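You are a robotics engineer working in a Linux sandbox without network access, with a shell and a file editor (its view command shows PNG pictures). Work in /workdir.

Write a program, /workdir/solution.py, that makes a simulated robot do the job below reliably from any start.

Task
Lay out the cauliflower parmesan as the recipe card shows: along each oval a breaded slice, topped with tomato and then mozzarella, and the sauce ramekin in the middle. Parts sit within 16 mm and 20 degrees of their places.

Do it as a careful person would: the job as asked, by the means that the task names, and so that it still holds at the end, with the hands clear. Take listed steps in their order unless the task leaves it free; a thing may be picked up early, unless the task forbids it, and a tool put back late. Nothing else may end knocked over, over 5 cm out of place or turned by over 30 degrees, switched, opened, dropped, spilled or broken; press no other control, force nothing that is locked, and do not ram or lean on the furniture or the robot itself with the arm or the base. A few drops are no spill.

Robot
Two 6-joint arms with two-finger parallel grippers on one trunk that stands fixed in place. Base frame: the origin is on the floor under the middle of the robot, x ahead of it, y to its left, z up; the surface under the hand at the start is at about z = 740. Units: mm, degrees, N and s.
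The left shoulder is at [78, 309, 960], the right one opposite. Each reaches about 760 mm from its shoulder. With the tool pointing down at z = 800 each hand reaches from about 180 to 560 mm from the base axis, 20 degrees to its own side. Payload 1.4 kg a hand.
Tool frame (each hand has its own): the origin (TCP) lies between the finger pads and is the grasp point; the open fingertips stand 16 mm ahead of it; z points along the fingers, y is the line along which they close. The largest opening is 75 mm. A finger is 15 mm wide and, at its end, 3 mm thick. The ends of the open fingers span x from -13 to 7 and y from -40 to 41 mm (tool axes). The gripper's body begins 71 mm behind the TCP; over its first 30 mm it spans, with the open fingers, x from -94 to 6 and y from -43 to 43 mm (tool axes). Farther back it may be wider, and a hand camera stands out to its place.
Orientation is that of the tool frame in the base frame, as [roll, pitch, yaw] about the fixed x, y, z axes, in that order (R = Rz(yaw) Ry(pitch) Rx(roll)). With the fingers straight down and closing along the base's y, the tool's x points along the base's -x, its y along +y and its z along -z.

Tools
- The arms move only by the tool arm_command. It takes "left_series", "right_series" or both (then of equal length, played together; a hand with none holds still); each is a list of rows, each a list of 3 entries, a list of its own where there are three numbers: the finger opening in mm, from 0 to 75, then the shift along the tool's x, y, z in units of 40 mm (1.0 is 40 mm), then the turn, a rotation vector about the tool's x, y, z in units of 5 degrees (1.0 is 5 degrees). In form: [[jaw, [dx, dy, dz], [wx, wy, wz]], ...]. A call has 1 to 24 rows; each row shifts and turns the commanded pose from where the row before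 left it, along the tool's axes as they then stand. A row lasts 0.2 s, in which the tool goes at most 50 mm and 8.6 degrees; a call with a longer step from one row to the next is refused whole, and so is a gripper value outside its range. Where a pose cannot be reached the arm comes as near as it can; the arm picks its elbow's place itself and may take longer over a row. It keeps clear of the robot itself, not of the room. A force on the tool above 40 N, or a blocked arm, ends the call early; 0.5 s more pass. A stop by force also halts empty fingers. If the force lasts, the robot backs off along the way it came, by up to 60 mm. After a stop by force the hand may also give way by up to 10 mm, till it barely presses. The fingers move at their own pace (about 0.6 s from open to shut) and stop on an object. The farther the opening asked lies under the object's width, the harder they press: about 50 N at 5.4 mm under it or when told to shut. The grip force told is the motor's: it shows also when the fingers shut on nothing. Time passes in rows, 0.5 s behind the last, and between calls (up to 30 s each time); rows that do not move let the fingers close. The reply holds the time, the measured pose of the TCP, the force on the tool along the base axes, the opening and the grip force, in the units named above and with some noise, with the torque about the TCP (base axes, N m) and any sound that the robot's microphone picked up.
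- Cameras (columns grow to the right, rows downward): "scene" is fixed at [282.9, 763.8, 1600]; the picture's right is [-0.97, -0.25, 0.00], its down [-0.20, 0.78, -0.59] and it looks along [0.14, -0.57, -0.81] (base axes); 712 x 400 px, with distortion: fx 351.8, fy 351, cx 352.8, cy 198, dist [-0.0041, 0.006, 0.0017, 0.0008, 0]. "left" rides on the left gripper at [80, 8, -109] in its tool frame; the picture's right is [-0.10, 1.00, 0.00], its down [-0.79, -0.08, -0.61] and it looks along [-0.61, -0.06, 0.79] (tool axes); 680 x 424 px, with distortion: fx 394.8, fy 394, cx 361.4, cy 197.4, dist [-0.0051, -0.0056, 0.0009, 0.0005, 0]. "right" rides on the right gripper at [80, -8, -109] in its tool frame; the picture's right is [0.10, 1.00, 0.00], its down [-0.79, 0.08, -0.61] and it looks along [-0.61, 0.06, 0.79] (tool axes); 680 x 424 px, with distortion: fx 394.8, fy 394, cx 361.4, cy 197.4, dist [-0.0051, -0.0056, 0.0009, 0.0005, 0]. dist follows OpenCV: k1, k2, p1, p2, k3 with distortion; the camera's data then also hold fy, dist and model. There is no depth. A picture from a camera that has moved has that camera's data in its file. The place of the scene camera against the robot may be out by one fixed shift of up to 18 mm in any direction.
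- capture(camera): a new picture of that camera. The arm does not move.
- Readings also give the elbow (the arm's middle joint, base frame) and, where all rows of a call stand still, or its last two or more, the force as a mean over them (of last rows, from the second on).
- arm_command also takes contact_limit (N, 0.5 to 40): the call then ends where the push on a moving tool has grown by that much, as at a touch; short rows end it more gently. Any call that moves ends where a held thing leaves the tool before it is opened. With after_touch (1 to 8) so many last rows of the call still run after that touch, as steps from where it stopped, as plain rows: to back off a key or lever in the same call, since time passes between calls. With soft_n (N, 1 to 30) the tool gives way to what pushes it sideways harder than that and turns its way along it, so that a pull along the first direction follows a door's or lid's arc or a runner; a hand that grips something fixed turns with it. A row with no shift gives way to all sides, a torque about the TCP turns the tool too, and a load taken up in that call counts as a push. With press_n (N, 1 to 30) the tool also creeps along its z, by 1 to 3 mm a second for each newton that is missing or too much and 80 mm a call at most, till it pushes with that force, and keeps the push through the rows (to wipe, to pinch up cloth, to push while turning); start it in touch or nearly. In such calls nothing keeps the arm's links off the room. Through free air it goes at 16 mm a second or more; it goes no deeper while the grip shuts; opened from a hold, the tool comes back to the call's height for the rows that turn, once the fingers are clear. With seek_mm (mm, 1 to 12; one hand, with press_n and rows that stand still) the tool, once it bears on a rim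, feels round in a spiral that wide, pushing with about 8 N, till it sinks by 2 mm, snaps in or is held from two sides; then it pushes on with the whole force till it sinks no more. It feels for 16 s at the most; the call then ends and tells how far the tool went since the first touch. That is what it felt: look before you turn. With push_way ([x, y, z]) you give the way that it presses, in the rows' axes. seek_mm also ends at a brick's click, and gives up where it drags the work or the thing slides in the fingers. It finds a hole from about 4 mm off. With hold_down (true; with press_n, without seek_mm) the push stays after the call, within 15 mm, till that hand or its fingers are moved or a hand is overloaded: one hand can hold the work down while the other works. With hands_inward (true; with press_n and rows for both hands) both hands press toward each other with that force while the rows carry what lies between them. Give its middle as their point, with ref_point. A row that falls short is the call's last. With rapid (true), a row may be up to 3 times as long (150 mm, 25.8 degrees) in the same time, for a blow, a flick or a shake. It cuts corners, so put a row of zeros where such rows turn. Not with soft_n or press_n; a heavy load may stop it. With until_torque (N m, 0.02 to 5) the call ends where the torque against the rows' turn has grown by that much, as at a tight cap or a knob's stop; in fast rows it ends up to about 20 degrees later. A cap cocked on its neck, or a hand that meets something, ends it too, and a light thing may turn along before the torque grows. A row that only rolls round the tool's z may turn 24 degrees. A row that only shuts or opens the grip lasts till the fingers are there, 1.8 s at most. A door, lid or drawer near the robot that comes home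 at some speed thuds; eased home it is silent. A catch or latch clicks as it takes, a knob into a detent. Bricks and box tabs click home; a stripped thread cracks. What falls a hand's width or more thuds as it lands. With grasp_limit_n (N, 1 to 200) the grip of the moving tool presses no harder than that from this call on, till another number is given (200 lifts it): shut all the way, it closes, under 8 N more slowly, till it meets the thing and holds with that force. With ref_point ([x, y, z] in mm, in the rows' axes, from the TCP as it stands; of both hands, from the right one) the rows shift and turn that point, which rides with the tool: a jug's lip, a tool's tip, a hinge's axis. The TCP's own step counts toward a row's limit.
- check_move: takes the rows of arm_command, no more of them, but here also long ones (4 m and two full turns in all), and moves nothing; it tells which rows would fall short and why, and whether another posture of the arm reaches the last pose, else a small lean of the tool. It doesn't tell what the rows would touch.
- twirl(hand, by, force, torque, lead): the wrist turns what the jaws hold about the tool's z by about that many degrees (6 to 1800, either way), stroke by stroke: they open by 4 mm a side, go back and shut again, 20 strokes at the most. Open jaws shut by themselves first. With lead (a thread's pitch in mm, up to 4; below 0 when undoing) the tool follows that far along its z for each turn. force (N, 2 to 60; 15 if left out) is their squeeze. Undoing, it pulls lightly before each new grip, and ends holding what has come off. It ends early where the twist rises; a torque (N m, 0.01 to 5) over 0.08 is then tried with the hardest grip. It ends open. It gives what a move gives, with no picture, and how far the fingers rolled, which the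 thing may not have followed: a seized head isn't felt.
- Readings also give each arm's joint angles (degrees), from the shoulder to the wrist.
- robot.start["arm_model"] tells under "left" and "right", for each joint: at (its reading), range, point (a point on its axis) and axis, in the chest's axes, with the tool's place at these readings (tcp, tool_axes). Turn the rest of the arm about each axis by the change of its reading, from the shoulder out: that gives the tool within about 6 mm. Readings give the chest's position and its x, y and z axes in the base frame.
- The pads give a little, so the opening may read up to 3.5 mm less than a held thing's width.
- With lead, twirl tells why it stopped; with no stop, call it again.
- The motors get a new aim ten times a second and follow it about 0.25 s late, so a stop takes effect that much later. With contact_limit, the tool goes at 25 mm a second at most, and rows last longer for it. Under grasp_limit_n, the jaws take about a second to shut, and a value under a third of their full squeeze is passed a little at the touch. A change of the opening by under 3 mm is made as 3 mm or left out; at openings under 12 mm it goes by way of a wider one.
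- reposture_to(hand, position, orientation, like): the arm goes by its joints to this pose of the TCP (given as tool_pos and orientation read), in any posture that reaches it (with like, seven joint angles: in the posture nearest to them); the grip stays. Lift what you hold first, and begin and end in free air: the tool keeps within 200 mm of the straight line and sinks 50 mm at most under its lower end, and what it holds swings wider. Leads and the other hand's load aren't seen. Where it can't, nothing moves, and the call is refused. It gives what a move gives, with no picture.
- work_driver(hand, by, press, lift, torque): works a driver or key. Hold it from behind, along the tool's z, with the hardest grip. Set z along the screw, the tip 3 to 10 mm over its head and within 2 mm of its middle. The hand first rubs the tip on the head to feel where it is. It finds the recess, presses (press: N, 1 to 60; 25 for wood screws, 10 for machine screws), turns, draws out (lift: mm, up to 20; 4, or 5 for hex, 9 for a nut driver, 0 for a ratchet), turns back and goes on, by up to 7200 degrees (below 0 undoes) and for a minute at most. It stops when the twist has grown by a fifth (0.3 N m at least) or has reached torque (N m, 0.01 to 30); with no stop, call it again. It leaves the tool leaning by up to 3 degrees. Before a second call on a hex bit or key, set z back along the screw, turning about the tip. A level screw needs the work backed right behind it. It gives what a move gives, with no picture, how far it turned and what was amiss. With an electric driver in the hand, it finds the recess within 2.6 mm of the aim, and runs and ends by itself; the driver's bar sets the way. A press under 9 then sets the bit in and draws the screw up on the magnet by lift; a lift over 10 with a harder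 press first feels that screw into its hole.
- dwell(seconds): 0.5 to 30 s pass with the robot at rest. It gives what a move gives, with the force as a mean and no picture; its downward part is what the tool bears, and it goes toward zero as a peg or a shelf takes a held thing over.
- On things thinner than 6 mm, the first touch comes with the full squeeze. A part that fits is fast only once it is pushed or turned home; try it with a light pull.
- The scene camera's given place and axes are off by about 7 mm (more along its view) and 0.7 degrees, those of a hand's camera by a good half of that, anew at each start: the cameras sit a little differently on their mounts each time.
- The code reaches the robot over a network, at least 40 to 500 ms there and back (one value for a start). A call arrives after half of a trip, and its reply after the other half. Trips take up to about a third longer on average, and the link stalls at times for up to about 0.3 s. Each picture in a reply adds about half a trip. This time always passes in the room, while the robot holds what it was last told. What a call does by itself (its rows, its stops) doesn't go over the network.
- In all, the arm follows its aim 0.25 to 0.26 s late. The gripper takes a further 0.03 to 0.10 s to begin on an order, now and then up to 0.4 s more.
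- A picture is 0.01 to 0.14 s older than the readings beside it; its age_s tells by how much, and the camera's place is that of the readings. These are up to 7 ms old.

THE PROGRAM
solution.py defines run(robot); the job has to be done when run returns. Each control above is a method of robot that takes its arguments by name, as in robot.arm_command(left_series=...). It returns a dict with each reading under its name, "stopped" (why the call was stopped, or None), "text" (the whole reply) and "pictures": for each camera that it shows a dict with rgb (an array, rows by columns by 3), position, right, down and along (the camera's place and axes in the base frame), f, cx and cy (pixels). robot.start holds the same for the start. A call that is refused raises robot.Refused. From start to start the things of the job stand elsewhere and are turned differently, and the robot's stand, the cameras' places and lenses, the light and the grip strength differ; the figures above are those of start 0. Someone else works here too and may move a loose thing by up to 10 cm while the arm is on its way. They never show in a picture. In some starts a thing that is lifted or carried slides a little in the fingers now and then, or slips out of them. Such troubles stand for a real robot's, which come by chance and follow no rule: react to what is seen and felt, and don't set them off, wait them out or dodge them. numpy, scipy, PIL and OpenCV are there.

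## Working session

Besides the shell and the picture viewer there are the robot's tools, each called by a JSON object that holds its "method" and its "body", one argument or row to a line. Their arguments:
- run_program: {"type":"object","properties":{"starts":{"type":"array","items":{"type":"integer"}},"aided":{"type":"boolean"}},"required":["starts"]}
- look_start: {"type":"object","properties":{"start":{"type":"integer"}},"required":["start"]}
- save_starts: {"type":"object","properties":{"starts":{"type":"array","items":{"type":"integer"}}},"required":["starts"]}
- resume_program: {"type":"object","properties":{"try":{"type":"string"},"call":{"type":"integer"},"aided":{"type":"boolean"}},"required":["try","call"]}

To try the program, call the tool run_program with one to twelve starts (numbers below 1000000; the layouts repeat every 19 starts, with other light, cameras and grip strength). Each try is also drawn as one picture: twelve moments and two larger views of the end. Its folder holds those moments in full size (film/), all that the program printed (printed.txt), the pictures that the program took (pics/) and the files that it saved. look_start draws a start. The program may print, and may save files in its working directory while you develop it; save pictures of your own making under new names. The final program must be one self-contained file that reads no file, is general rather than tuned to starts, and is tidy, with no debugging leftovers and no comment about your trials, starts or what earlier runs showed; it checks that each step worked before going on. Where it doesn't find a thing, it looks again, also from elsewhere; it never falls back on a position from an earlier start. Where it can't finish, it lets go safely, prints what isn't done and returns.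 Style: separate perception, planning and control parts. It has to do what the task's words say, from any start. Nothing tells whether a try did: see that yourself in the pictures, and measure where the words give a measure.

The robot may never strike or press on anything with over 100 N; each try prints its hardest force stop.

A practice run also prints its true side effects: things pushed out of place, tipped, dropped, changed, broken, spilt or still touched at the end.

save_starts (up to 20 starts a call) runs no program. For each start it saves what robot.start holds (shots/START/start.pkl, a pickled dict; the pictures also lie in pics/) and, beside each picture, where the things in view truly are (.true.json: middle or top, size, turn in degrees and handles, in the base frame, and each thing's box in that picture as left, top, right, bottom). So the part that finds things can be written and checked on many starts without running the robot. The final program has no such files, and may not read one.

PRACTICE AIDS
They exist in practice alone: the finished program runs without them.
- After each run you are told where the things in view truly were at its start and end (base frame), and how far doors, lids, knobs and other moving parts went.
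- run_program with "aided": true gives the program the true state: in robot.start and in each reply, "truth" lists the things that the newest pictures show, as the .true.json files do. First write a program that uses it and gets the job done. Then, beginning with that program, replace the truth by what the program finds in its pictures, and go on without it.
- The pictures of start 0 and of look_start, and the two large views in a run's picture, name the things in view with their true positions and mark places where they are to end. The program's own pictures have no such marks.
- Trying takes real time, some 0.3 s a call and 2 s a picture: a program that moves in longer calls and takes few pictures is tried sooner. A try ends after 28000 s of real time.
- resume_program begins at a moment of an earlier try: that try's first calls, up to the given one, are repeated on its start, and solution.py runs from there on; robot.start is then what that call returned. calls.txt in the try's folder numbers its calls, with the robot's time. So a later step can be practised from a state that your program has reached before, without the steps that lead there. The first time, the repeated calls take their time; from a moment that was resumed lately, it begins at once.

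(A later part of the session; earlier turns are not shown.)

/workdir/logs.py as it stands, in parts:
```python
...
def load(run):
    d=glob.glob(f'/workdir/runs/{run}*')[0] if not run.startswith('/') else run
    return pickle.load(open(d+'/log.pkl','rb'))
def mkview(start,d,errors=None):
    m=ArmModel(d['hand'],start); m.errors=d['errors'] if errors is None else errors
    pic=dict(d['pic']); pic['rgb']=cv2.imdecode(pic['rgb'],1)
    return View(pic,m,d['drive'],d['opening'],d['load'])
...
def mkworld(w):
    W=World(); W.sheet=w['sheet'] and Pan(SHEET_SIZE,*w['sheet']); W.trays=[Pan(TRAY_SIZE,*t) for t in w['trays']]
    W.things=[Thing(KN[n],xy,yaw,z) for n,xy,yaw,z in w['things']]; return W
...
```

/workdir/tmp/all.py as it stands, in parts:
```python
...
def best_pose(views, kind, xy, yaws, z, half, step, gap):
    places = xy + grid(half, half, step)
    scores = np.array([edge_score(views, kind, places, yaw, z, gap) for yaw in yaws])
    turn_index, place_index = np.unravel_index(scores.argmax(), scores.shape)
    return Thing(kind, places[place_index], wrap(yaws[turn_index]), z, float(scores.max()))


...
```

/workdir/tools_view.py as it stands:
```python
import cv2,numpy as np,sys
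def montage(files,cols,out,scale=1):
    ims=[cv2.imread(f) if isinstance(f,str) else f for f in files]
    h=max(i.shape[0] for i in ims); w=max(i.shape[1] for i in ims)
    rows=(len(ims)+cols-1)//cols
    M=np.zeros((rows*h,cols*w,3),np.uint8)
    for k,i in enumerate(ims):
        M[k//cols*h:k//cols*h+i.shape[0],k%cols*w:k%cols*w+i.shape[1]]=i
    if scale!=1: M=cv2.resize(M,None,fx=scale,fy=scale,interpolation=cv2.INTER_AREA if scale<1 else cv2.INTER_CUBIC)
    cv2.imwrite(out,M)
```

```bash
cd /workdir && cat src/p8_job.py src/dev.py build.py ed.py
```

```text
# ======================================================================================
# The job
# ======================================================================================

TABLE = np.array([440.0, 160.0]) + grid(240, 600, 40)       # what the hands can reach, and a little more
HIGH, MIDDLING, LOW = (960, 1080), (850, 1000), (825, 870)  # heights of the TCP for looking


class Scout:
    """Looks about with the hand cameras and keeps the world up to date."""

    def __init__(self, arms, world):
        self.arms, self.world = arms, world

    def use(self, hand):
        """An arm, with the other one out of its way."""
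        for arm in self.arms.values():
            if arm.hand != hand:
                arm.park()
        return self.arms[hand]

    def views(self, arm, xy, z, heights, count, worth=None, like=None, until=np.inf):
        """Yield views of some points, each from another side, till all are seen as well as `until`."""
        worth = np.ones(len(xy)) if worth is None else worth
        tried, seen = [], np.zeros(len(xy))
        while len(tried) < count and seen.min() < until:
            wanted = worth * (np.maximum(1 - seen / until, 0) + 0.01)
            pose = viewpoint(self.world, arm, xy, z, wanted, heights, tried, like)
            if pose is None:
                return
            tried.append(pose)
            self.use(arm.hand).travel(pose)
            view = arm.view()
            seen += view.shows(at_height(xy, z))
            yield view

    def side_of(self, arm, xy):
        """The points that this arm is to look at."""
        return xy[(xy[:, 1] - 20) * arm.model.side >= -40]

    def calibrate(self):
        calibration = Calibration(arm.model for arm in self.arms.values())
        for arm in self.arms.values():
            views = []
            for _ in range(3):
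                views += self.first_sighting(arm, calibration)
                if calibration.count(arm.model):
                    views += self.more_sightings(arm, calibration)
                if calibration.count(arm.model) >= 6:
                    break
            else:
                raise Failure(f"the {arm.hand} camera does not find the baking sheet")
            fingers = locate_fingers(views)
            if fingers is not None:
                calibration.add_fingers(arm.model, fingers)
        self.world.sheet = calibration.sheet
        views = self.look_over(TABLE, HIGH)
        self.find_missing(views, TABLE)
        self.find_trays(views)
        tomatoes = self.world.of_kind(TOMATO)
        if tomatoes:
            xy = np.vstack([tomato.outline[::10] for tomato in tomatoes])
            arm = min(self.arms.values(), key=lambda arm: abs(xy[:, 1].mean() - 300 * arm.model.side))
            close = list(self.views(arm, xy, FLOOR_Z, (830, 960), 7))
            around = np.vstack([tomato.xy + grid(24, 24, 4) for tomato in tomatoes])
            tracks = find_tracks(close, TOMATO, around, FLOOR_Z, spread=14)
            calibration.add_landmarks([track for track in tracks if len(track) > 2])
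            self.world.sheet = calibration.sheet
            views += close
        for view in views:
            view.refresh()
        self.take_stock(views, TABLE)

    def first_sighting(self, arm, calibration):
        """Search for the sheet, first where it is known or likely to be."""
        sheet, views = calibration.sheet, []
        likely = TABLE[np.linalg.norm(TABLE - (sheet.xy if sheet else TABLE.mean(0)), axis=1) < 170]
        for view in itertools.chain(self.views(arm, likely, FLOOR_Z, HIGH, 3),
                                    self.views(arm, self.side_of(arm, TABLE), FLOOR_Z, HIGH, 6, until=1.0)):
            views.append(view)
            shown = TABLE[view.shows(at_height(TABLE, FLOOR_Z)) > 0].mean(0)
            yaws = (sheet.yaw if sheet else -45) + np.arange(-90, 90, 4.0)
            sighting = best_sighting(view, sheet_guesses(view, shown, 240, yaws), UNCALIBRATED, least=90)
            if sighting:
                calibration.add(sighting)
                break
        return views

    def more_sightings(self, arm, calibration):
        views = []
        for view in self.views(arm, calibration.sheet.place(PATTERN[::5]), FLOOR_Z, MIDDLING, 9):
            views.append(view)
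            sheet = calibration.sheet
            sighting = best_sighting(view, [sheet], UNCALIBRATED) or best_sighting(
                view, sheet_guesses(view, sheet.xy, 120, sheet.yaw + np.arange(-44, 45, 4.0)), UNCALIBRATED, least=90)
            if sighting:
                calibration.add(sighting)
        return views

    def look_over(self, area, heights):
        """Views that together show all of an area well."""
        views = []
        for arm in sorted(self.arms.values(), key=lambda arm: -abs(arm.pose[1] - parking_pose(arm.model.side)[1])):
            own = self.side_of(arm, area)
            if len(own):
                views += self.views(arm, own, FLOOR_Z, heights, 3 + len(own) // 40, until=1.3)
        return views

    def find_trays(self, views):
        world, trays = self.world, []
        for kinds in ((SLICE, RAW_SLICE, RAMEKIN), (TOMATO, MOZZARELLA)):
            xy = [thing.xy for thing in world.of_kind(*kinds) if world.sheet.depth(thing.xy) < 0]
            tray = find_tray(views, np.mean(xy, 0), 40) if xy else None
            trays += [tray] if tray else []
        world.trays = trays

    def find_missing(self, views, area):
        """Search the views for the things that are not known, on the ground and on top of others."""
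        world = self.world
        places = np.unique(np.round((area[:, None] + grid(20, 20, 4)).reshape(-1, 2) / 4), axis=0) * 4
        for kinds in ((RAMEKIN,), (SLICE, RAW_SLICE), (TOMATO,), (MOZZARELLA,)):
            kind, missing = kinds[0], sum(kind.count for kind in kinds) - len(world.of_kind(*kinds))
            if missing <= 0:
                continue
            found = find(views, kind, places, FLOOR_Z, witnesses=2)
            for support in world.things:
                if not world.above(support):
                    found += find(views, kind, support.xy + grid(44, 44, 4), support.top, witnesses=2)
            for thing in sorted(found, key=lambda thing: -thing.score):
                if thing.z == FLOOR_Z and len(world.trays) == 2:
                    thing.z = float(world.ground(thing.xy))
                if missing and all(thing.distance(other) > 30 for other in world.of_kind(*kinds, RAMEKIN)):
                    world.things.append(thing)
                    missing -= 1
        slices = world.of_kind(SLICE, RAW_SLICE)
        for thing in slices:
            paler = thing.redness < np.median([other.redness for other in slices]) - 0.09
            thing.kind = RAW_SLICE if paler else SLICE

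    def take_stock(self, views, area):
        """Check the known things that the views show, and search for the missing ones."""
        world = self.world
        for thing in sorted(world.things, key=lambda thing: -thing.z):
            if not world.above(thing) and sum(sight_of(view, thing) > 0.3 for view in views) > 1:
                found = find(views, thing.kind, thing.xy + grid(16, 16, 4), thing.z)
                if found:
                    thing.lies_at(found[0])
                else:
                    world.things.remove(thing)
        self.find_missing(views, area)

    def follow_sheet(self, view, guess=None):
        """Take the sheet's pose from a view that shows it about where it was, or where it is guessed."""
        world = self.world
        guess = guess or world.sheet
        sighting = best_sighting(view, [guess], CALIBRATED, world.things_after(world.sheet, guess), least=35)
        if sighting:
            world.move(world.sheet, sighting.sheet(guess.yaw))
        return sighting is not None

    def check_sheet(self, views):
        """False if the views should show the sheet, but don't, not even a hand's length away."""
        sheet = self.world.sheet
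        pattern = at_height(sheet.place(PATTERN[::5]), FLOOR_Z)
        shown = {view: view.shows(pattern).mean() for view in views}
        views = sorted((view for view in views if shown[view] > 0.3), key=shown.get, reverse=True)
        return (not views or any(self.follow_sheet(view) for view in views)
                or any(self.follow_sheet(view, guess) for view in views
                       for guess in sheet_guesses(view, sheet.xy, 120, sheet.yaw + np.arange(-44, 45, 3.0))))

    def check_trays(self, views):
        for tray in self.world.trays:
            rim = at_height(tray.place(TRAY.outline), RIM_Z)
            if np.mean(np.max([view.shows(rim) for view in views], 0) > 0.2) > 0.75:
                found = find_tray(views, tray.xy, 20) or find_tray(views, tray.xy, 120)
                if found:
                    tray.xy, tray.yaw = found.xy, found.yaw

    def survey(self, where=None):
        """Look at the table anew: round a place first, then at all of it if something is missing."""
        world = self.world
        areas = [] if where is None else [(TABLE[np.linalg.norm(TABLE - where, axis=1) < 170], MIDDLING)]
        for area, heights in areas + [(TABLE, HIGH)]:
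            views = self.look_over(area, heights)
            sheet_found = self.check_sheet(views)
            self.check_trays(views)
            self.take_stock(views, area)
            if sheet_found and all(len(world.of_kind(kind)) >= kind.count for kind in RECIPE):
                break

    def confirm(self, arm, thing, like):
        """Look at a thing from near and correct its pose.

        The two arms disagree a little about a place, so a tray and its load are shifted along with it.
        """
        world = self.world
        pan = world.pan_under(thing.xy)
        for view in self.views(arm, thing.xy + 1.2 * (thing.outline[::3] - thing.xy), thing.top, LOW, 3, like=like):
            if pan is world.sheet:
                self.follow_sheet(view)
            found = find_in(view, thing.kind, thing.xy + grid(28, 28, 4), thing.z)
            if found:
                if pan in world.trays and found[0].distance(thing) < 20:
                    world.move(pan, replace(pan, xy=pan.xy + found[0].xy - thing.xy))
                return thing.lies_at(found[0])
        raise Surprise(f"a {thing.kind.name} is not where it was", thing.xy)

    def last_look(self, arm, part):
        """Look at a part from just over it; returns how far it lies from where it was thought to be."""
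        found = find_in(arm.view(), part.kind, part.xy + grid(12, 12, 4), part.z)
        if found and misplacement(found[0], part) < 0.6:
            return found[0].xy - part.xy
        part.doubts += 1
        if found or part.doubts < 2:
            raise Surprise(f"a {part.kind.name} does not lie between the fingers", part.xy)
        return np.zeros(2)

    def confirm_place(self, arm, place, like):
        """Look at a place with the part in the hand; returns the place as it now is."""
        world = self.world
        sheet, support = replace(world.sheet), world.under(place)
        if sheet.depth(place.xy) < 0:
            return place
        xy = np.vstack([(support or place).outline[::3], sheet.place(PATTERN[::10])])
        worth = np.where(np.arange(len(xy)) < len(xy) - len(PATTERN[::10]), 3.0, 1.0)
        low = travel_height(arm.held.kind)
        sheet_seen, support_seen = False, support is None
        for view in self.views(arm, xy, FLOOR_Z, (low, low + 30), 4, worth, like):
            sheet_seen = self.follow_sheet(view) or sheet_seen
            support_seen = support_seen or find_in(view, support.kind, support.xy + grid(4, 4, 4), support.z)
            if sheet_seen and support_seen:
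                return replace(place, xy=world.sheet.place(sheet.local(place.xy)),
                               yaw=place.yaw + world.sheet.yaw - sheet.yaw)
        raise Surprise(f"the place for a {place.kind.name} is not as it was", place.xy)


class Cook:
    """Brings one part after the other to its place."""

    def __init__(self, robot):
        self.world = World()
        self.arms = {hand: Arm(robot, hand) for hand in SIDES}
        self.scout = Scout(self.arms, self.world)
        self.way_back = None    # the pose at which the part in the hand was taken

    def work(self):
        self.scout.calibrate()
        inspected, surprises = False, 0
        for _ in range(60):
            try:
                transfer = next_transfer(self.world)
                if transfer:
                    inspected = False
                    self.carry_out(transfer)
                elif inspected:
                    return
                else:
                    self.scout.survey(self.world.sheet.xy)
                    inspected = True
            except Surprise as surprise:
                print(f"Looking again: {surprise}.")
                surprises += 1
                if surprises > 20:
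                    break
                self.let_go()
                self.scout.survey(surprise.where)
        raise Failure("too many tries")

    def carry_out(self, planned):
        world, part = self.world, planned.part
        arm = self.scout.use(planned.hand)
        self.scout.confirm(arm, part, at_least(planned.pick, TRAVEL_Z))
        transfer = direct_transfer(world, part, planned.place, [arm.hand])
        if transfer.cost > planned.cost + RELAY_COST:
            return
        self.way_back = self.pick(arm, part, transfer.pick)
        arm.rise()
        place = self.scout.confirm_place(arm, transfer.place, at_least(transfer.put, TRAVEL_Z))
        put = transfer.put + np.r_[place.xy - transfer.place.xy, self.way_back[2] - transfer.pick[2],
                                   place.yaw - transfer.place.yaw, 0]
        self.put(arm, place, put)
        part.tries += any(misplacement(place, own) < 1 for own in places_for(world, part.kind))
        self.scout.confirm(arm, part, at_least(put, TRAVEL_Z))

    def pick(self, arm, part, pose):
        """Grip a part; returns the pose at which the hand has it."""
        arm.open(opening_for(part.kind))
        arm.travel(at_least(pose, TRAVEL_Z))
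        hover = np.array([0, 0, part.kind.height + 10])
        arm.line_up(pose[:3] + hover)
        offset = self.scout.last_look(arm, part)
        part.xy, pose = part.xy + offset, pose + np.r_[offset, 0, 0, 0]
        arm.line_up(pose[:3] + hover)
        gap = arm.set_down(pose[:3])
        if np.linalg.norm(gap) > 6:
            raise Surprise(f"the fingers do not get down beside a {part.kind.name}", part.xy)
        arm.grip(part)
        if not arm.holds:
            raise Surprise(f"the fingers did not close on a {part.kind.name}", part.xy)
        self.world.things.remove(part)
        return pose - [0, 0, gap[2], 0, 0]

    def put(self, arm, place, pose):
        part = arm.held
        arm.travel(at_least(pose, travel_height(part.kind)))
        arm.line_up(pose[:3] + [0, 0, 16])
        arm.set_down(pose[:3] - [0, 0, 0.5])
        arm.open(opening_for(part.kind))
        part.lies_at(place)
        self.world.things.append(part)
        arm.rise()

    def let_go(self):
        """Empty the hands and lift them; a part that is still held goes back where it was taken."""
        for arm in self.arms.values():
            try:
                if arm.holds:
                    self.put(arm, arm.held, self.way_back)
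            except Surprise as surprise:
                print(f"Letting go here: {surprise}.")
            if arm.held:
                arm.open(opening_for(arm.held.kind))
            arm.rise()

    def finish(self):
        """Take the hands clear and tell what is left undone."""
        self.let_go()
        for arm in self.arms.values():
            arm.park()
        undone = [f"{len(places)} x {kind.name}" for kind in RECIPE
                  for places in [open_work(self.world, kind)[1] if self.world.sheet else range(kind.count)] if places]
        print("Not in place: " + ", ".join(undone) + "." if undone else "All parts are in place.")


def run(robot):
    cook = Cook(robot)
    try:
        cook.work()
    except (Failure, Surprise, robot.Refused) as trouble:
        print(f"Stopping: {trouble}.")
    cook.finish()


# ---------------------------------------------------------------- development logging
import pickle, time, traceback
np.set_printoptions(precision=1, suppress=True, linewidth=200)
LOG = []
_T0 = time.process_time()


class _Robot:
    def __init__(self, robot):
        self._robot, self.start, self.Refused, self.n, self.t = robot, robot.start, robot.Refused, 0, 0

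    def __getattr__(self, name):
        def call(**kw):
            reply = getattr(self._robot, name)(**kw)
            self.n += 1
            self.t = reply.get("time_s", self.t)
            rec = {k: v for k, v in reply.items() if k != "pictures"}
            LOG.append(("call", self.n, name, {k: v for k, v in kw.items() if "series" not in k}, rec))
            if reply.get("stopped") or any("reach" in k for k in reply):
                print("   #%d STOP" % self.n, (reply.get("stopped") or "")[:90], [reply[k][:80] for k in reply if "reach" in k])
            if name == "capture":
                self.picture = reply["pictures"][kw["camera"]]
                self.truth = reply.get("truth")
            return reply
        return call


def _wrap(cls, name, after):
    old = getattr(cls, name)
    def new(self, *a, **k):
        r = old(self, *a, **k)
        after(self, r, *a, **k)
        return r
    setattr(cls, name, new)


def _view(arm, v):
    pic = dict(arm.robot.picture)
    pic["rgb"] = cv2.imencode(".jpg", np.asarray(pic["rgb"]), [cv2.IMWRITE_JPEG_QUALITY, 96, cv2.IMWRITE_JPEG_SAMPLING_FACTOR, cv2.IMWRITE_JPEG_SAMPLING_FACTOR_444])[1]
    LOG.append(("view", arm.robot.n, dict(t=arm.robot.t, hand=arm.hand, pic=pic, drive=v.drive, opening=v.opening, load=v.load, errors=arm.model.errors.copy(), truth=arm.robot.truth, pose=arm.pose, world=_world(_COOK[0].world))))


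def _world(w):
    return dict(sheet=w.sheet and (w.sheet.xy.copy(), w.sheet.yaw), trays=[(t.xy.copy(), t.yaw) for t in w.trays], things=[(t.kind.name, t.xy.copy(), t.yaw, t.z) for t in w.things])


def _show(w):
    print("   sheet", w.sheet.xy, round(w.sheet.yaw, 1), "trays", [(t.xy, round(t.yaw)) for t in w.trays])
    print("   " + " ".join("%s(%.0f,%.0f,%.0f%s)%.2f" % (t.kind.name[0], *t.xy, t.z, "" if t.kind.round else ",%.0f,r%.2f" % (t.yaw, t.redness), t.score) for t in w.things))


_COOK = []
_wrap(Arm, "view", _view)
def _mv(arm, kind, goal):
    LOG.append(("move", arm.robot.n, dict(hand=arm.hand, kind=kind, goal=goal, pose=arm.pose, joints=arm.joints, command=arm.command, learnt=arm.learnt, held=arm.held and arm.held.kind.name)))
_wrap(Arm, "go", lambda arm, r, pose, step=0: _mv(arm, "go", pose[:3]))
_wrap(Arm, "shift", lambda arm, r, point, step: _mv(arm, "shift", point))
_wrap(Arm, "nudge", lambda arm, r, gap: _mv(arm, "nudge", gap))
_wrap(Arm, "set_down", lambda arm, r, point: print("   #%d down" % arm.robot.n, point, "gap", r, "w", arm.opening, arm.squeeze))
_wrap(Arm, "grip", lambda arm, r, part: print("   #%d grip" % arm.robot.n, arm.opening, LOG[-1][4].get(arm.hand + "_finger_force")))
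_wrap(Calibration, "add", lambda c, r, s: print("   sighting", s.model.hand, s.count, "%.2f" % s.share, s.stay, c.stays[-1]) if s.share < .85 or s.stay or c.count(s.model) == 1 else None)
_wrap(Scout, "calibrate", lambda s, r: [print("   calibrated #%d" % a.robot.n, a.model.errors, "cpu %.0f" % (time.process_time() - _T0)) for a in s.arms.values()])
_wrap(Scout, "take_stock", lambda s, r, *a: _show(s.world))
_old_confirm = Scout.confirm
def _confirm(s, arm, thing, like):
    xy, yaw, n = thing.xy.copy(), thing.yaw, sum(l[0] == "view" for l in LOG)
    _old_confirm(s, arm, thing, like)
    print("   #%d confirm" % arm.robot.n, thing.xy - xy, "" if thing.kind.round else round(wrap(thing.yaw - yaw), 1), "views", sum(l[0] == "view" for l in LOG) - n)
Scout.confirm = _confirm
_wrap(Scout, "last_look", lambda s, r, arm, part: print("   #%d look" % arm.robot.n, r))
_wrap(World, "move", lambda w, r, pan, moved: None)
_old_place = Scout.confirm_place
def _place(s, arm, place, like):
    n = sum(l[0] == "view" for l in LOG)
    r = _old_place(s, arm, place, like)
    print("   #%d place" % arm.robot.n, r.xy - place.xy, round(r.yaw - place.yaw, 1), "views", sum(l[0] == "view" for l in LOG) - n)
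    return r
Scout.confirm_place = _place
_old_carry = Cook.carry_out
def _carry(c, t):
    print("#%d %s %s %s -> %s cost %.1f" % (c.arms["left"].robot.n, t.hand, t.part.kind.name, t.part.xy, t.place.xy, t.cost))
    _old_carry(c, t)
Cook.carry_out = _carry
_old_survey = Scout.survey
def _survey(s, where=None):
    print("#%d survey" % s.arms["left"].robot.n, where)
    _old_survey(s, where)
Scout.survey = _survey
_wrap(Cook, "__init__", lambda c, r, robot: _COOK.append(c))
_run = run


def run(robot):
    import io, contextlib
    robot, out = _Robot(robot), io.StringIO()
    try:
        with contextlib.redirect_stdout(out):
            _run(robot)
    except Exception:
        out.write(traceback.format_exc())
    finally:
        open("trace.txt", "w").write(out.getvalue())
        print("\n".join(l for l in out.getvalue().splitlines() if not l.startswith(("   ", "#"))))
        print("calls", robot.n, "time", robot.t, "cpu", round(time.process_time() - _T0))
        start = dict(robot.start)
        pickle.dump((start, LOG), open("log.pkl", "wb"))
import glob,sys
src=''.join(open(f).read() for f in sorted(glob.glob('/workdir/src/p*.py')))
if len(sys.argv)>1: src+=open('/workdir/src/'+sys.argv[1]+'.py').read()
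open('/workdir/solution.py','w').write(src); compile(src,'s','exec'); print(len(src.splitlines()),'lines')
def sub(f,a,b):
    f='/workdir/src/'+f; s=open(f).read(); assert s.count(a)==1,(f,a,s.count(a)); open(f,'w').write(s.replace(a,b))
def between(f,a,b,new):
    f='/workdir/src/'+f; s=open(f).read(); assert s.count(a)==1,(f,a,s.count(a)); i=s.index(a); j=s.index(b,i) if b else len(s); open(f,'w').write(s[:i]+new+s[j:])
```

```bash
cd /workdir && cat src/p4_sheet.py src/p5_parts.py
```

```text
# ======================================================================================
# Perception: the sheet's pattern, and calibration on it
# ======================================================================================

def pattern_lines(count=60):
    """Points and tangents of the lines printed on the sheet, in its own frame."""
    around = heading(np.arange(count) * 360.0 / count)
    rings = [(centre, OVAL_AXES) for centre in OVAL_CENTRES] + [((0, 0), (CIRCLE_RADIUS,) * 2)]
    points = np.vstack([centre + around * axes for centre, axes in rings])
    tangents = np.vstack([turned(around, 90) * axes for _, axes in rings])
    return points, tangents / np.linalg.norm(tangents, axis=1, keepdims=True)


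PATTERN, PATTERN_TANGENTS = pattern_lines()


@dataclass
class Sighting:
    """A camera's pose in the sheet's frame, and how firmly the picture fixes it."""
    model: ArmModel
    joints: np.ndarray
    drive: np.ndarray
    position: np.ndarray
    axes: np.ndarray
    firmness: np.ndarray
    count: int
    share: float
    stay: int = 0

    def sheet(self, near_yaw):
        """The sheet's pose by the arm's present calibration."""
        position, axes = self.model.camera(self.joints, self.drive)
        to_base = axes @ self.axes.T
        yaw = near_yaw + wrap(bearing(to_base[:2, 0]) - near_yaw)
        return Pan(SHEET_SIZE, (position - to_base @ self.position)[:2], yaw)


# How far the camera may be from where it is thought to be, in the sheet's frame: shift and turn.
UNCALIBRATED, CALIBRATED = np.array([15, 15, 15, 3, 3, 3.0]), np.array([6, 6, 2, 0.3, 0.3, 1.5])


def fit_pattern(view, sheet, slack, things=()):
    """Fit the camera's pose to the printed lines, beginning where `sheet` would show them."""
    green = view.channel((0, 1, 0))
    to_sheet = turn(2, -sheet.yaw)
    first = to_sheet @ (view.position - at_height(sheet.xy, FLOOR_Z)), to_sheet @ view.axes
    keep = ~view.behind(at_height(sheet.place(PATTERN), FLOOR_Z), things)
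    points, tangents = at_height(PATTERN[keep], 0.0), at_height(PATTERN_TANGENTS[keep], 0.0)
    change = np.zeros(6)

    def pose(trial):
        return first[0] + trial[:3], from_vector(trial[3:]) @ first[1]

    for reach, scale in ((14, 4.0), (10, 2.5), (6, 1.5), (4, 0.8), (3, 0.5)):
        pixels, normals = view.lens.normals(points, tangents, *pose(change))
        steps = np.arange(-reach - 4, reach + 4.01, 0.5)
        profile = sample(green, pixels[:, None] + steps[:, None] * normals[:, None])
        depth = np.nan_to_num(np.minimum(profile[:, :-16], profile[:, 16:]) - profile[:, 8:-8], nan=-1.0)
        steps = steps[8:-8]
        liking = np.minimum(depth, 0.3) + 0.1 * depth - 0.1 * np.abs(steps) / reach
        best = steps[liking.argmax(1)]
        near = np.where(np.abs(steps - best[:, None]) <= 2.5, depth, -1.0)
        weight = np.clip(near - 0.5 * near.max(1, keepdims=True), 0, None) + 1e-9
        found = near.max(1) > 0.07
        if found.sum() < 20:
            return None
        lines = (pixels + (weight @ steps / weight.sum(1))[:, None] * normals)[found]

        def misfit(trial):
            return ((view.lens.project(points[found], *pose(trial)) - lines) * normals[found]).sum(1)

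        for _ in range(4):
            error = misfit(change)
            slope = np.column_stack([(misfit(change + 0.01 * unit) - error) / 0.01 for unit in np.eye(6)])
            trust = 1 / (scale ** 2 + error ** 2) ** 2 * scale ** 2
            firmness = 0.3 * slope.T @ (trust[:, None] * slope)
            prior = np.diag(1 / slack ** 2)
            change -= np.linalg.solve(firmness + prior, 0.3 * slope.T @ (trust * error) + prior @ change)

    count = int((np.abs(misfit(change)) < 1).sum())
    in_sight = np.isfinite(profile).all(1).sum()
    return Sighting(view.model, view.joints, view.drive, *pose(change), firmness, count, count / max(in_sight, 1))


def sheet_guesses(view, around, half, yaws, count=4):
    """The sheet's poses whose pattern best matches thin dark lines on a light ground."""
    step = 3.0
    green = np.nan_to_num(view.channel((0, 1, 0)), nan=0.0)
    ground = cv2.morphologyEx(green, cv2.MORPH_CLOSE, cv2.getStructuringElement(cv2.MORPH_ELLIPSE, (9, 9)))
    light = (ground > np.percentile(green[view.hidden == 0], 95) - 1.1) & (view.hidden == 0)
    lines = cv2.GaussianBlur(np.clip((ground - green - 0.06) / 0.15, 0, 1) * light, (0, 0), 1.5)
    places = around + grid(half + 160, half + 160, step)
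    places = places.reshape(round(len(places) ** 0.5), -1, 2)
    from_above = np.nan_to_num(sample(lines.astype(np.float32), view.project(at_height(places, FLOOR_Z))))
    from_above = cv2.GaussianBlur(from_above, (0, 0), 1.3) - cv2.GaussianBlur(from_above, (0, 0), 4.0)
    guesses = []
    for yaw, scale in itertools.product(yaws, (0.92, 1.0, 1.08)):
        stencil = np.zeros((121, 121), np.float32)
        np.add.at(stencil, tuple(np.round(turned(PATTERN, yaw) * scale / step).astype(int).T[::-1] + 60), 1)
        match = cv2.filter2D(from_above, -1, stencil, borderType=cv2.BORDER_CONSTANT)
        best = np.unravel_index(match.argmax(), match.shape)
        guesses.append((match[best], Pan(SHEET_SIZE, places[best], yaw)))
    return [sheet for _, sheet in sorted(guesses, key=lambda guess: -guess[0])[:count]]


def best_sighting(view, guesses, slack, things=(), least=50):
    """The fit that finds most of the lines, if it finds enough of them."""
    fits = [fit_pattern(view, sheet, slack, things) for sheet in guesses]
    good = [fit for fit in fits if fit and fit.count >= least and fit.share > 0.65]
    return max(good, key=lambda fit: fit.count, default=None)


class Calibration:
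    """Fits both arms' errors and the sheet's pose to all sightings of the pattern.

    The time between two moves of the sheet is a stay; each stay has a pose of its own.
    Landmarks, things seen from several sides, carry the fit to where the sheet is not.
    """

    NOISE = np.diag([0.7, 0.7, 0.7, 0.13, 0.13, 0.13]) ** 2
    MOVED = 30.0

    def __init__(self, models):
        self.models = list(models)
        self.sightings, self.stays, self.fingers, self.landmarks = [], [], {}, []

    @property
    def sheet(self):
        return Pan(SHEET_SIZE, self.stays[-1][:2], self.stays[-1][2]) if self.stays else None

    def count(self, model):
        return sum(sighting.model is model for sighting in self.sightings)

    def add_fingers(self, model, tcp_in_camera):
        self.fingers[model] = tcp_in_camera
        self._adopt(self._solve(self.sightings, self.stays))

    def add_landmarks(self, tracks):
        """Each track is one round thing, as a list of the views of one arm with what they found."""
        for track in tracks:
            z = track[0][1].z + track[0][1].kind.height / 2
            rows = [(view.joints, view.drive, (at_height(found.xy, z) - view.position) @ view.axes)
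                    for view, found in track]
            self.landmarks.append((track[0][0].model, z, *(np.array(column) for column in zip(*rows))))
        self._adopt(self._solve(self.sightings, self.stays))

    def add(self, sighting):
        seen = sighting.sheet(self.stays[-1][2] if self.stays else -45.0)
        sightings = self.sightings + [sighting]
        sighting.stay = len(self.stays)
        fit = self._solve(sightings, self.stays + [np.r_[seen.xy, seen.yaw]])
        if self.stays:
            sighting.stay -= 1
            unmoved = self._solve(sightings, self.stays)
            if 2 * (unmoved.cost - fit.cost) < self.MOVED:
                fit = unmoved
            else:
                sighting.stay += 1
        self.sightings = sightings
        self._adopt(fit)

    def _adopt(self, fit):
        errors, stays = self._split(fit.x)
        for model, own in zip(self.models, errors):
            model.errors = own
        self.stays = list(stays)

    def _split(self, unknowns):
        size = len(self.models) * len(ArmModel.USUAL)
        return unknowns[:size].reshape(len(self.models), -1), unknowns[size:].reshape(-1, 3)

    def _whitener(self, firmness):
        values, vectors = np.linalg.eigh(np.linalg.solve(np.eye(6) + firmness @ self.NOISE, firmness))
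        return (vectors * np.sqrt(np.clip(values, 0, None))).T

    def _solve(self, sightings, stays):
        groups = []
        for model in self.models:
            rows = [(s.joints, s.drive, s.position, s.axes, self._whitener(s.firmness), s.stay)
                    for s in sightings if s.model is model]
            groups.append([np.array(column) for column in zip(*rows)])

        def misfit(unknowns):
            all_errors, poses = self._split(unknowns)
            parts = []
            for model, errors, group in zip(self.models, all_errors, groups):
                parts.append((errors - model.USUAL) / model.SPREAD)
                if model in self.fingers:
                    shift, axes = model.mount(errors)
                    parts.append((-axes.T @ shift - self.fingers[model]) / [0.3, 0.3, 0.6])
                if group:
                    joints, drive, seen_position, seen_axes, whitener, stay = group
                    position, axes = model.camera(joints, drive, errors)
                    to_sheet = turn(2, -poses[stay, 2])
                    shift = apply(to_sheet, position - at_height(poses[stay, :2], FLOOR_Z)) - seen_position
                    spin = to_vector(to_sheet @ axes @ transposed(seen_axes))
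                    parts.append(apply(whitener, np.hstack([shift, spin])).ravel())
            for model, z, joints, drive, rays in self.landmarks:
                position, axes = model.camera(joints, drive, all_errors[self.models.index(model)])
                rays = apply(axes, rays)
                reach = (z - position[:, 2:]) / rays[:, 2:]
                xy = position[:, :2] + reach * rays[:, :2]
                parts.append(((xy - xy.mean(0)) * plainness(rays)[:, None]).ravel())
            return np.concatenate(parts)

        begin = np.concatenate([model.errors for model in self.models] + list(stays))
        return least_squares(misfit, begin, loss="soft_l1", f_scale=3.0, max_nfev=12, ftol=1e-4, x_scale="jac")


# ======================================================================================
# Perception: parts and trays
# ======================================================================================

def outline_normals(outline):
    along = np.roll(outline, -1, 0) - np.roll(outline, 1, 0)
    return turned(along, -90) / np.linalg.norm(along, axis=1, keepdims=True)


def edge_score(views, kind, xy, yaw, z, gap, every=1):
    """How well things at `xy` explain the pictures: 1 for a clear edge all round, 0 for none.

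    The score fades where less than 60 % of the outline is in sight.
    """
    normals = turned(outline_normals(kind.outline)[::every], yaw)
    points = xy[..., None, :] + turned(kind.outline[::every], yaw)
    total, count, seen = 0.0, 0.0, False
    for view in views:
        near_side = (((view.position[:2] - points) * normals).sum(-1) > 0) & kind.shows_side
        level = np.where(near_side, z + 1.0, z + kind.height - 0.5)
        inside, outside = (sample(view.channel(kind.channel), view.project(at_height(points + way * normals, level)))
                           for way in (-gap, gap))
        step = np.tanh((inside - outside) / kind.contrast)
        weight = np.isfinite(step) * plainness(at_height(points, z) - view.position)
        total = total + (np.nan_to_num(step) * weight).sum(-1)
        count = count + weight.sum(-1)
        seen = seen | (weight > 0)
    return total / np.maximum(count, 1e-6) * np.minimum(seen.mean(-1) / 0.6, 1)


def best_pose(views, kind, xy, yaws, z, half, step, gap):
    places = xy + grid(half, half, step)
    scores = np.array([edge_score(views, kind, places, yaw, z, gap) for yaw in yaws])
    turn_index, place_index = np.unravel_index(scores.argmax(), scores.shape)
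    return Thing(kind, places[place_index], wrap(yaws[turn_index]), z, float(scores.max()))


def refine(view, kind, xy, z):
    """The best pose within a few millimetres; for a slice, both ways round are tried."""
    if kind.round:
        found = best_pose([view], kind, xy, [0.0], z, 5, 1.0, 1.5)
        return replace(best_pose([view], kind, found.xy, [0.0], z, 1.5, 0.3, 0.7), score=found.score)
    rough = best_pose([view], kind, xy, np.arange(0, 360, 12.0), z, 6, 3.0, 4.0)
    ways = []
    for way in (0, 180):
        found = best_pose([view], kind, rough.xy, rough.yaw + way + np.arange(-12, 13, 4), z, 6, 1.5, 2.0)
        ways.append(best_pose([view], kind, found.xy, found.yaw + np.arange(-3, 4), z, 1.5, 0.5, 1.5))
    return max(ways, key=lambda thing: thing.score)


def top_colour(view, xy, z, radius=11.0):
    """Redness and yellowness (logarithms of ratios) of the ground round `xy` at height `z`."""
    pixels = view.project(at_height(xy[..., None, :] + circle(radius, 6), z))
    values = np.stack([sample(view.channel(mix), pixels) for mix in ((1, -1, 0), (0, 1, -1))])
    count = np.isfinite(values).sum(-1)
    return np.where(count > 0, np.nansum(values, -1) / np.maximum(count, 1), np.nan)


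def has_colour(kind, red, yellow):
    if kind is MOZZARELLA:
        return (np.abs(red - 0.05) < 0.2) & (np.abs(yellow - 0.15) < 0.25)
    if kind in (SLICE, RAW_SLICE):
        return (yellow > 0.3) & (np.abs(red - 0.2) < 0.35)
    return red > 0.4


def find_in(view, kind, places, z):
    """All things of a kind that one view shows at height `z` near any of `places`, the clearest first."""
    threshold, top = 0.62 if kind.round else 0.5, z + min(kind.height, 28)
    places = places[view.shows(at_height(places, top)) > 0.1]
    places = places[has_colour(kind, *top_colour(view, places, top))]
    if not len(places):
        return []
    yaws = [0.0] if kind.round else np.arange(0, 180, 30.0)
    scores = np.max([edge_score([view], kind, places, yaw, z, 3.0 if kind.round else 6.0, 2) for yaw in yaws], 0)
    found = []
    for _ in range(10):
        best = scores.argmax()
        if scores[best] < 0.35:
            break
        thing = refine(view, kind, places[best], z)
        if thing.score > threshold and all(thing.distance(other) > 35 for other in found):
            found.append(replace(thing, redness=top_colour(view, thing.xy, top)[0]))
        scores[np.linalg.norm(places - places[best], axis=1) < (30 if thing.score > threshold else 12)] = -1
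    return sorted(found, key=lambda thing: -thing.score)


def find_tracks(views, kind, places, z, spread=9.0):
    """Group what the views find; a track lists the views of one thing, each with what it found."""
    finds = [(view, thing) for view in views for thing in find_in(view, kind, places, z)]
    tracks = []
    while finds:
        groups = [[find for find in finds if find[1].distance(thing) < spread] for _, thing in finds]
        tracks.append(max(groups, key=lambda group: sum(thing.score for _, thing in group)))
        finds = [find for find in finds if find[1].distance(tracks[-1][0][1]) > 25]
    return tracks


def sight_of(view, thing):
    """How plainly a view shows a thing; 0 if much of its outline is out of sight."""
    shown = view.shows(at_height(thing.outline, thing.top))
    return shown.mean() if (shown > 0).mean() > 0.7 else 0.0


def find(views, kind, places, z, witnesses=1):
    """The things on which enough views agree, the best attested first."""
    things = []
    for track in find_tracks(views, kind, places, z):
        found = [thing for _, thing in track]
        weights = np.array([(sight_of(view, thing) + 0.05) * thing.score ** 2 for view, thing in track])
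        xy = weights @ [thing.xy for thing in found] / weights.sum()
        ways = heading(np.array([thing.yaw for thing in found]))
        axis = bearing(weights @ heading(2 * bearing(ways))) / 2
        yaw = wrap(axis + 180 * (weights @ ways @ heading(axis) < 0))
        thing = Thing(kind, xy, yaw, z, redness=float(np.nanmedian([thing.redness for thing in found])))
        could_see = sum(sight_of(view, thing) > 0.3 for view in views)
        thing.score = sum(thing.score for thing in found) / max(could_see, len(found))
        if len(found) >= witnesses and thing.score > 0.25:
            things.append(thing)
    return sorted(things, key=lambda thing: -thing.score)


def tray_outline():
    half_x, half_y = np.array(TRAY_SIZE) / 2
    xs, ys = np.linspace(20 - half_x, half_x - 20, 14), np.linspace(20 - half_y, half_y - 20, 10)
    return np.array([(half_x, y) for y in ys] + [(x, half_y) for x in xs[::-1]]
                    + [(-half_x, y) for y in ys[::-1]] + [(x, -half_y) for x in xs])


TRAY = Kind("tray", 2, tray_outline(), RIM_Z - TABLE_Z, (-1, 0, 1), 0.25, shows_side=False, round=False)


def find_tray(views, around, half):
    """The pale tray on the wooden table whose middle is within `half` of `around`."""
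    found = best_pose(views, TRAY, around, np.arange(-90, 90, 5.0), TABLE_Z, half, 10.0, 10.0)
    for half, step, spin in ((12, 4.0, 1.5), (4.5, 1.5, 0.5)):
        found = best_pose(views, TRAY, found.xy, found.yaw + spin * np.arange(-3, 4), TABLE_Z, half, step, step + 1.5)
    return Pan(TRAY_SIZE, found.xy, found.yaw) if found.score > 0.45 else None
```

```bash
cd /workdir && cat lib.py logs.py t7.py t14.py t15.py t16.py; ls runs | tail -20; ls runs/012_start4
```

```text
import glob,pickle,sys,time
src=''.join(open(f).read() for f in sorted(glob.glob('/workdir/src/p*.py')))
open('/workdir/tmp/all.py','w').write(src)
exec(compile(src,'/workdir/tmp/all.py','exec'))
np.set_printoptions(precision=2,suppress=True,linewidth=190)
from lib import *
from tools_view import montage
def load(run):
    d=glob.glob(f'/workdir/runs/{run}*')[0] if not run.startswith('/') else run
    return pickle.load(open(d+'/log.pkl','rb'))
def mkview(start,d,errors=None):
    m=ArmModel(d['hand'],start); m.errors=d['errors'] if errors is None else errors
    pic=dict(d['pic']); pic['rgb']=cv2.imdecode(pic['rgb'],1)
    return View(pic,m,d['drive'],d['opening'],d['load'])
KN={k.name:k for k in (SLICE,RAW_SLICE,TOMATO,MOZZARELLA,RAMEKIN)}
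def mkworld(w):
    W=World(); W.sheet=w['sheet'] and Pan(SHEET_SIZE,*w['sheet']); W.trays=[Pan(TRAY_SIZE,*t) for t in w['trays']]
    W.things=[Thing(KN[n],xy,yaw,z) for n,xy,yaw,z in w['things']]; return W
def draw(start,l,over=True):
    v=mkview(start,l[2]); im=v.rgb[...,::-1].copy(); W=mkworld(l[2]['world'])
    if over:
        for t in W.things:
            for q in v.project(at_height(t.outline,t.top)): 
                if abs(q).max()<2000: cv2.circle(im,tuple(np.round(q).astype(int)),1,(255,0,0),-1)
        if W.sheet:
            for q in v.project(at_height(W.sheet.place(PATTERN[::3]),744)):
                if abs(q).max()<2000: cv2.circle(im,tuple(np.round(q).astype(int)),1,(0,160,0),-1)
    cv2.putText(im,'#%d %s'%(l[1],l[2]['hand']),(5,415),0,.7,(0,255,255),2); return im
def show(run,lo,hi=None,cols=3,over=True,scale=1,out='tmp/a.png'):
    start,L=load(run); ns=lo if hi is None else range(lo,hi+1)
    ims=[draw(start,l,over) for l in L if l[0]=='view' and l[1] in ns]; montage(ims,min(cols,len(ims)),out,scale); print(len(ims),'views')
def calls(run,lo,hi):
    start,L=load(run)
    for l in L:
        if l[0]=='call' and lo<=l[1]<=hi and l[2]!='capture':
            r=l[4]; print(l[1],l[2],l[3] if l[2]=='arm_command' else '',r.get('time_s'),[(r.get(h+'_tool_pos'),r.get(h+'_grip_width'),r.get(h+'_finger_force')) for h in SIDES if r.get(h+'_tool_pos',[0,0,0])[2]<900],r.get('stopped') or '',r.get('sound',''))
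from lib import *
import json
def world_of(st):
    T={}
    for f in glob.glob(f'shots/{st}/**/*.true.json',recursive=True):
        d=json.load(open(f)); d=d if isinstance(d,list) else d.get('things',d)
        for t in d: T[(t['name'],tuple(t['centre']))]=t
    w=World(); K={'bread':SLICE,'unbre':RAW_SLICE,'tomat':TOMATO,'vegan':MOZZARELLA,'sauce':RAMEKIN}; w.card=None
    for t in T.values():
        c=np.array(t['centre'][:2]); n=t['name']
        if n[:5] in K: w.things.append(Thing(K[n[:5]],c,t['yaw']))
        elif 'tray' in n: w.trays.append(Pan(TRAY_SIZE,c,t['yaw']+90))
        elif 'sheet' in n: w.sheet=Pan(SHEET_SIZE,c,wrap(t['yaw']+45,180)-45)
        elif 'card' in n: w.card=t
    return w
if __name__=='__main__':
  for st in map(int,sys.argv[1:]):
    w=world_of(st); t0=time.time(); out=[]
    try:
        for i in range(40):
            m=next_transfer(w)
            if m is None: break
            out.append('%s%s%d:%.0f'%(m.part.kind.name[0],m.hand[0].upper(),m.pick[4],m.cost)+('' if any(misplacement(m.place,p)<.1 for p in places_for(w,m.part.kind)) else '*'))
            m.part.lies_at(m.place)
    except Exception as e: out.append(repr(e))
    print(st,len(w.things),len(w.trays),'%.0fs'%(time.time()-t0),' '.join(out),[int(wrap(t.yaw-w.sheet.yaw)) for t in w.of_kind(SLICE)],flush=True)
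from logs import *
R=[]
for run in sys.argv[1:]:
  start,L=load(run); prev={}
  for l in L:
    if l[0]=='move':
        d=l[2]; p=prev.get(d['hand']); prev[d['hand']]=d
        if p is None: continue
        goal=d['goal'] if d['kind']!='nudge' else p['pose'][:3]+d['goal']
        dz=goal[2]-p['pose'][2]
        k=d['kind']+('' if d['kind']!='shift' else '-up' if dz>0 else '-down' if dz<-0 and d is not None else '')
        R.append((run[-2:],l[1],k,dz,d['pose'][:3]-goal,d['joints'],d['joints']-p['joints'],d['command']-d['joints'],p['command']-p['joints'],d['held']))
for k in ('go','shift-up','shift-down','nudge'):
    for lo,hi in ((20,42),(42,55),(55,75),(75,140)):
        e=np.array([r[4] for r in R if r[2]==k and lo<r[5][2]<=hi])
        if len(e): print('%-10s j3 %3d-%3d n %3d  side med %.1f p95 %.1f max %.1f | z mean %5.1f sd %.1f min %5.1f max %4.1f'%(k,lo,hi,len(e),*np.percentile(np.hypot(e[:,0],e[:,1]),[50,95,100]),e[:,2].mean(),e[:,2].std(),e[:,2].min(),e[:,2].max()))
np.set_printoptions(precision=1)
for r in R:
    if r[2] in('shift-down','nudge') and np.linalg.norm(r[4])>6.5: print(r[0],r[1],r[2][:7],'%3.0f'%r[3],'err',r[4],'q',r[5][1:4].round(),'dq',r[6][1:4],'lead',r[8][1:4],'->',r[7][1:4],(r[9] or '-')[0])
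from logs import *
start,L=load(sys.argv[1]); h=sys.argv[2]; np.set_printoptions(precision=1)
for l in L:
    if not int(sys.argv[3])<=l[1]<=int(sys.argv[4]): continue
    if l[0]=='call' and l[2]!='capture': r=l[4]; last='%d %s t%.1f F%s T%s'%(l[1],l[2][:4],r['time_s'],r[h+'_force'],r[h+'_ft_torque']); (l[2]!='arm_command' or r['stopped']) and print(last,r[h+'_tool_pos'],(r['stopped'] or '')[:60])
    if l[0]=='move' and l[2]['hand']==h: d=l[2]; print(last,d['kind'],d['goal'],'at',d['pose'],'q',d['joints'],'lead',d['command']-d['joints'])
from logs import *
import re
ims=[]
for run in sys.argv[1:]:
    start,L=load(run); T=open(glob.glob(f'runs/{run}*')[0]+'/trace.txt').read()
    for m in re.finditer(r'a (\w+) slice does not lie between the fingers.\n#(\d+) survey',T):
        l=[l for l in L if l[0]=='view' and l[1]<=int(m[2])][-1]; v=mkview(start,l[2]); W=mkworld(l[2]['world'])
        t=min(W.things,key=lambda t:np.linalg.norm(t.xy-l[2]['pose'][:2])-t.z*1e-3)
        f=refine(v,t.kind,t.xy,t.z); print(run,l[1],t.kind.name,f.xy-t.xy,'%.2f'%f.score,'seen %.2f'%(v.shows(at_height(t.outline,t.top))>0).mean(),top_colour(v,t.xy,t.top),l[2]['pose'][3:], len(find_in(v,t.kind,t.xy+grid(12,12,4),t.z)))
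        ims.append(draw(start,l))
montage(ims,3,'tmp/a.png',.75)
002_start1
003_start0
004_start0
004_start1
005_start0
005_start1
006_start1
006_start3
006_start9
007_start1
008_start0
009_start0
010_start0
011_start0
012_start1
012_start2
012_start3
012_start4
013_start0
014_start0
calls.txt
film
film.png
log.pkl
pics
printed.txt
solution.py
trace.txt
```

```bash
cd /workdir && tail -70 runs/014_start0/solution.py; echo ------; cut -c1-220 runs/014_start0/printed.txt | head -40; cat t13.py
```

```text
S=[[0,0,0],[0,0,0]]
def run(robot):
    def do(jaw,n=2,**k):
        r=robot.arm_command(right_series=[[jaw]+S]*n,**k); do.r=r
        return '%.1f/%.1f%s'%(r['right_grip_width'],r['right_finger_force'],'!' if r['stopped'] else '')
    do(70,grasp_limit_n=200)
    out=[]
    for i in range(14):
        do(57); a=do(53); b=do(48); j=do.r['right_grip_width'] if do.r['stopped'] else 48
        out.append(b+'>'+do(j,2)+'>'+do(j,6))
    print(' '.join(out)); out=[]
    for i in range(30):
        do(57 if i%2 else 70); b=do(0,2,grasp_limit_n=1); out.append(b+'>'+do(0,4))
    print(' '.join(out)); do(70)
------
47.0/1.3!>47.0/1.7>47.0/1.4 46.3/2.3!>45.2/2.6!>45.0/2.7 46.3/2.5!>46.3/2.1>46.3/2.2 47.3/1.1!>47.3/1.6>47.3/1.1 47.0/2.0!>47.0/2.0>47.0/1.8 46.4/1.8!>46.4/1.1>46.4/2.4 46.3/1.7!>44.3/2.4!>46.4/2.0 47.2/1.1!>47.2/1.3>47.
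46.8/1.5>46.8/1.3 45.5/2.3>45.5/1.9 44.3/7.7>43.4/3.8 46.4/1.8>46.4/1.8 46.6/1.7>46.6/1.4 42.8/7.0>42.1/4.7 48.4/0.7>48.4/1.1 47.0/2.5>46.8/1.5 49.0/0.5>49.0/0.7 45.0/2.7>45.0/2.6 48.2/1.1>48.2/0.8 46.3/1.3>46.3/1.5 48.4
from logs import *
start,L=load(sys.argv[1]); out=[];last=None;t=0;on=False
for l in L:
    if l[0]=='call' and l[2]!='capture':
        r=l[4]
        if l[3].get('grasp_limit_n')==200 or (last and l[1]==last+1 and l[2]!='arm_command'):
            if not out or l[1]>last+1: out.append('#%d'%l[1])
            h=min(SIDES,key=lambda h:r[h+'_tool_pos'][2]); last=l[1]
            out[-1]+=' %s%.1f/%.1f%s'%({'dwell':'d','reposture_to':'r'}.get(l[2],'| '),r[h+'_grip_width'],r[h+'_finger_force'],'!' if r['stopped'] else '')
        t=r['time_s']
print('\n'.join(out))
```

```bash
cd /workdir && cat > t17.py <<'E'
from logs import *
import re
for run in sys.argv[1:]:
    start,L=load(run); out=[]
    for l in L:
        if l[0]!='view' or l[2]['pose'][2]>812 or l[2]['load'] is not None: continue
        v=mkview(start,l[2]); W=mkworld(l[2]['world'])
        t=min(W.things,key=lambda t:np.linalg.norm(t.xy-l[2]['pose'][:2])-t.z*1e-3)
        best=None
        for dz in np.arange(-9,9.1,1.5):
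            xy=t.xy+(t.xy-v.position[:2])*(-dz)/(v.position[2]-t.top)
            f=best_pose([v],t.kind,xy,[t.yaw] if t.kind.round else t.yaw+np.arange(-6,7,3),t.z+dz,8,1,1.5)
            f=best_pose([v],t.kind,f.xy,[f.yaw],t.z+dz,1,.33,.7)
            if best is None or f.score>best.score: best=f
        f0=best_pose([v],t.kind,t.xy,[t.yaw] if t.kind.round else t.yaw+np.arange(-6,7,3),t.z,8,1,2.5)
        out.append('%s%s%d dz%+.0f %.2f (%.2f)'%(t.kind.name[0],l[2]['hand'][0].upper(),l[1],best.z-t.z,best.score,f0.score))
    print(run,' | '.join(out))
E
python t17.py 010_start0 012_start1 012_start2 012_start3 012_start4
```

```text
010_start0 
012_start1 bL129 dz+2 0.72 (0.98) | bL148 dz+0 0.68 (0.98) | bL170 dz-2 0.64 (0.98) | bL189 dz+2 0.74 (0.98) | bL211 dz+2 0.57 (0.90) | tL233 dz-4 0.94 (0.99) | tR262 dz-9 0.93 (0.96) | tR289 dz-9 0.96 (0.99) | tL322 dz-3 0.91 (0.99) | mL355 dz-3 0.55 (0.35) | mL384 dz-3 0.57 (0.36) | mR408 dz-2 0.97 (0.98) | mR427 dz-6 0.96 (0.97) | mR446 dz-4 0.75 (0.69)
012_start2 bL130 dz+2 0.75 (0.98) | bL150 dz+3 0.74 (0.96) | bL171 dz+3 0.69 (0.99) | bL195 dz+4 0.69 (0.89) | tL216 dz-3 0.97 (1.00) | tL245 dz-2 0.97 (1.00) | tR278 dz-8 0.87 (0.86) | tR309 dz-8 0.85 (0.87) | tL346 dz+2 0.82 (0.98) | tL384 dz-9 0.80 (0.80) | tL405 dz-9 0.83 (0.83) | mL432 dz+0 0.98 (1.00) | mL453 dz-6 0.58 (0.65) | mL482 dz-6 0.59 (0.62) | mL504 dz+3 0.68 (0.72) | mR529 dz-4 0.51 (0.65) | mR558 dz-6 0.47 (0.39)
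012_start3 bL132 dz+0 0.74 (0.98) | bL154 dz+0 0.73 (0.98) | bL173 dz+0 0.61 (0.89) | bL194 dz+0 0.69 (0.95) | bL214 dz-2 0.68 (0.97) | tR237 dz-9 0.95 (0.96) | tR269 dz-8 0.96 (0.99) | tR297 dz-4 0.93 (0.99) | tR329 dz-9 0.80 (0.77) | tR350 dz-9 0.78 (0.74) | tL383 dz-2 0.92 (0.99) | tL412 dz-3 0.82 (0.99) | mR443 dz-4 0.86 (0.77) | mR466 dz-3 0.91 (0.83) | mL490 dz+2 0.83 (0.97) | mR510 dz-4 0.63 (0.68)
012_start4 bL137 dz+2 0.72 (0.97) | bL172 dz+3 0.63 (0.93) | bL191 dz+0 0.68 (0.97) | bL214 dz-2 0.02 (0.02) | bL231 dz-2 0.65 (0.98) | bL251 dz+0 0.75 (0.98) | tR276 dz-9 0.94 (0.98) | tR307 dz-9 0.87 (0.84) | tR323 dz-9 0.87 (0.84)
```

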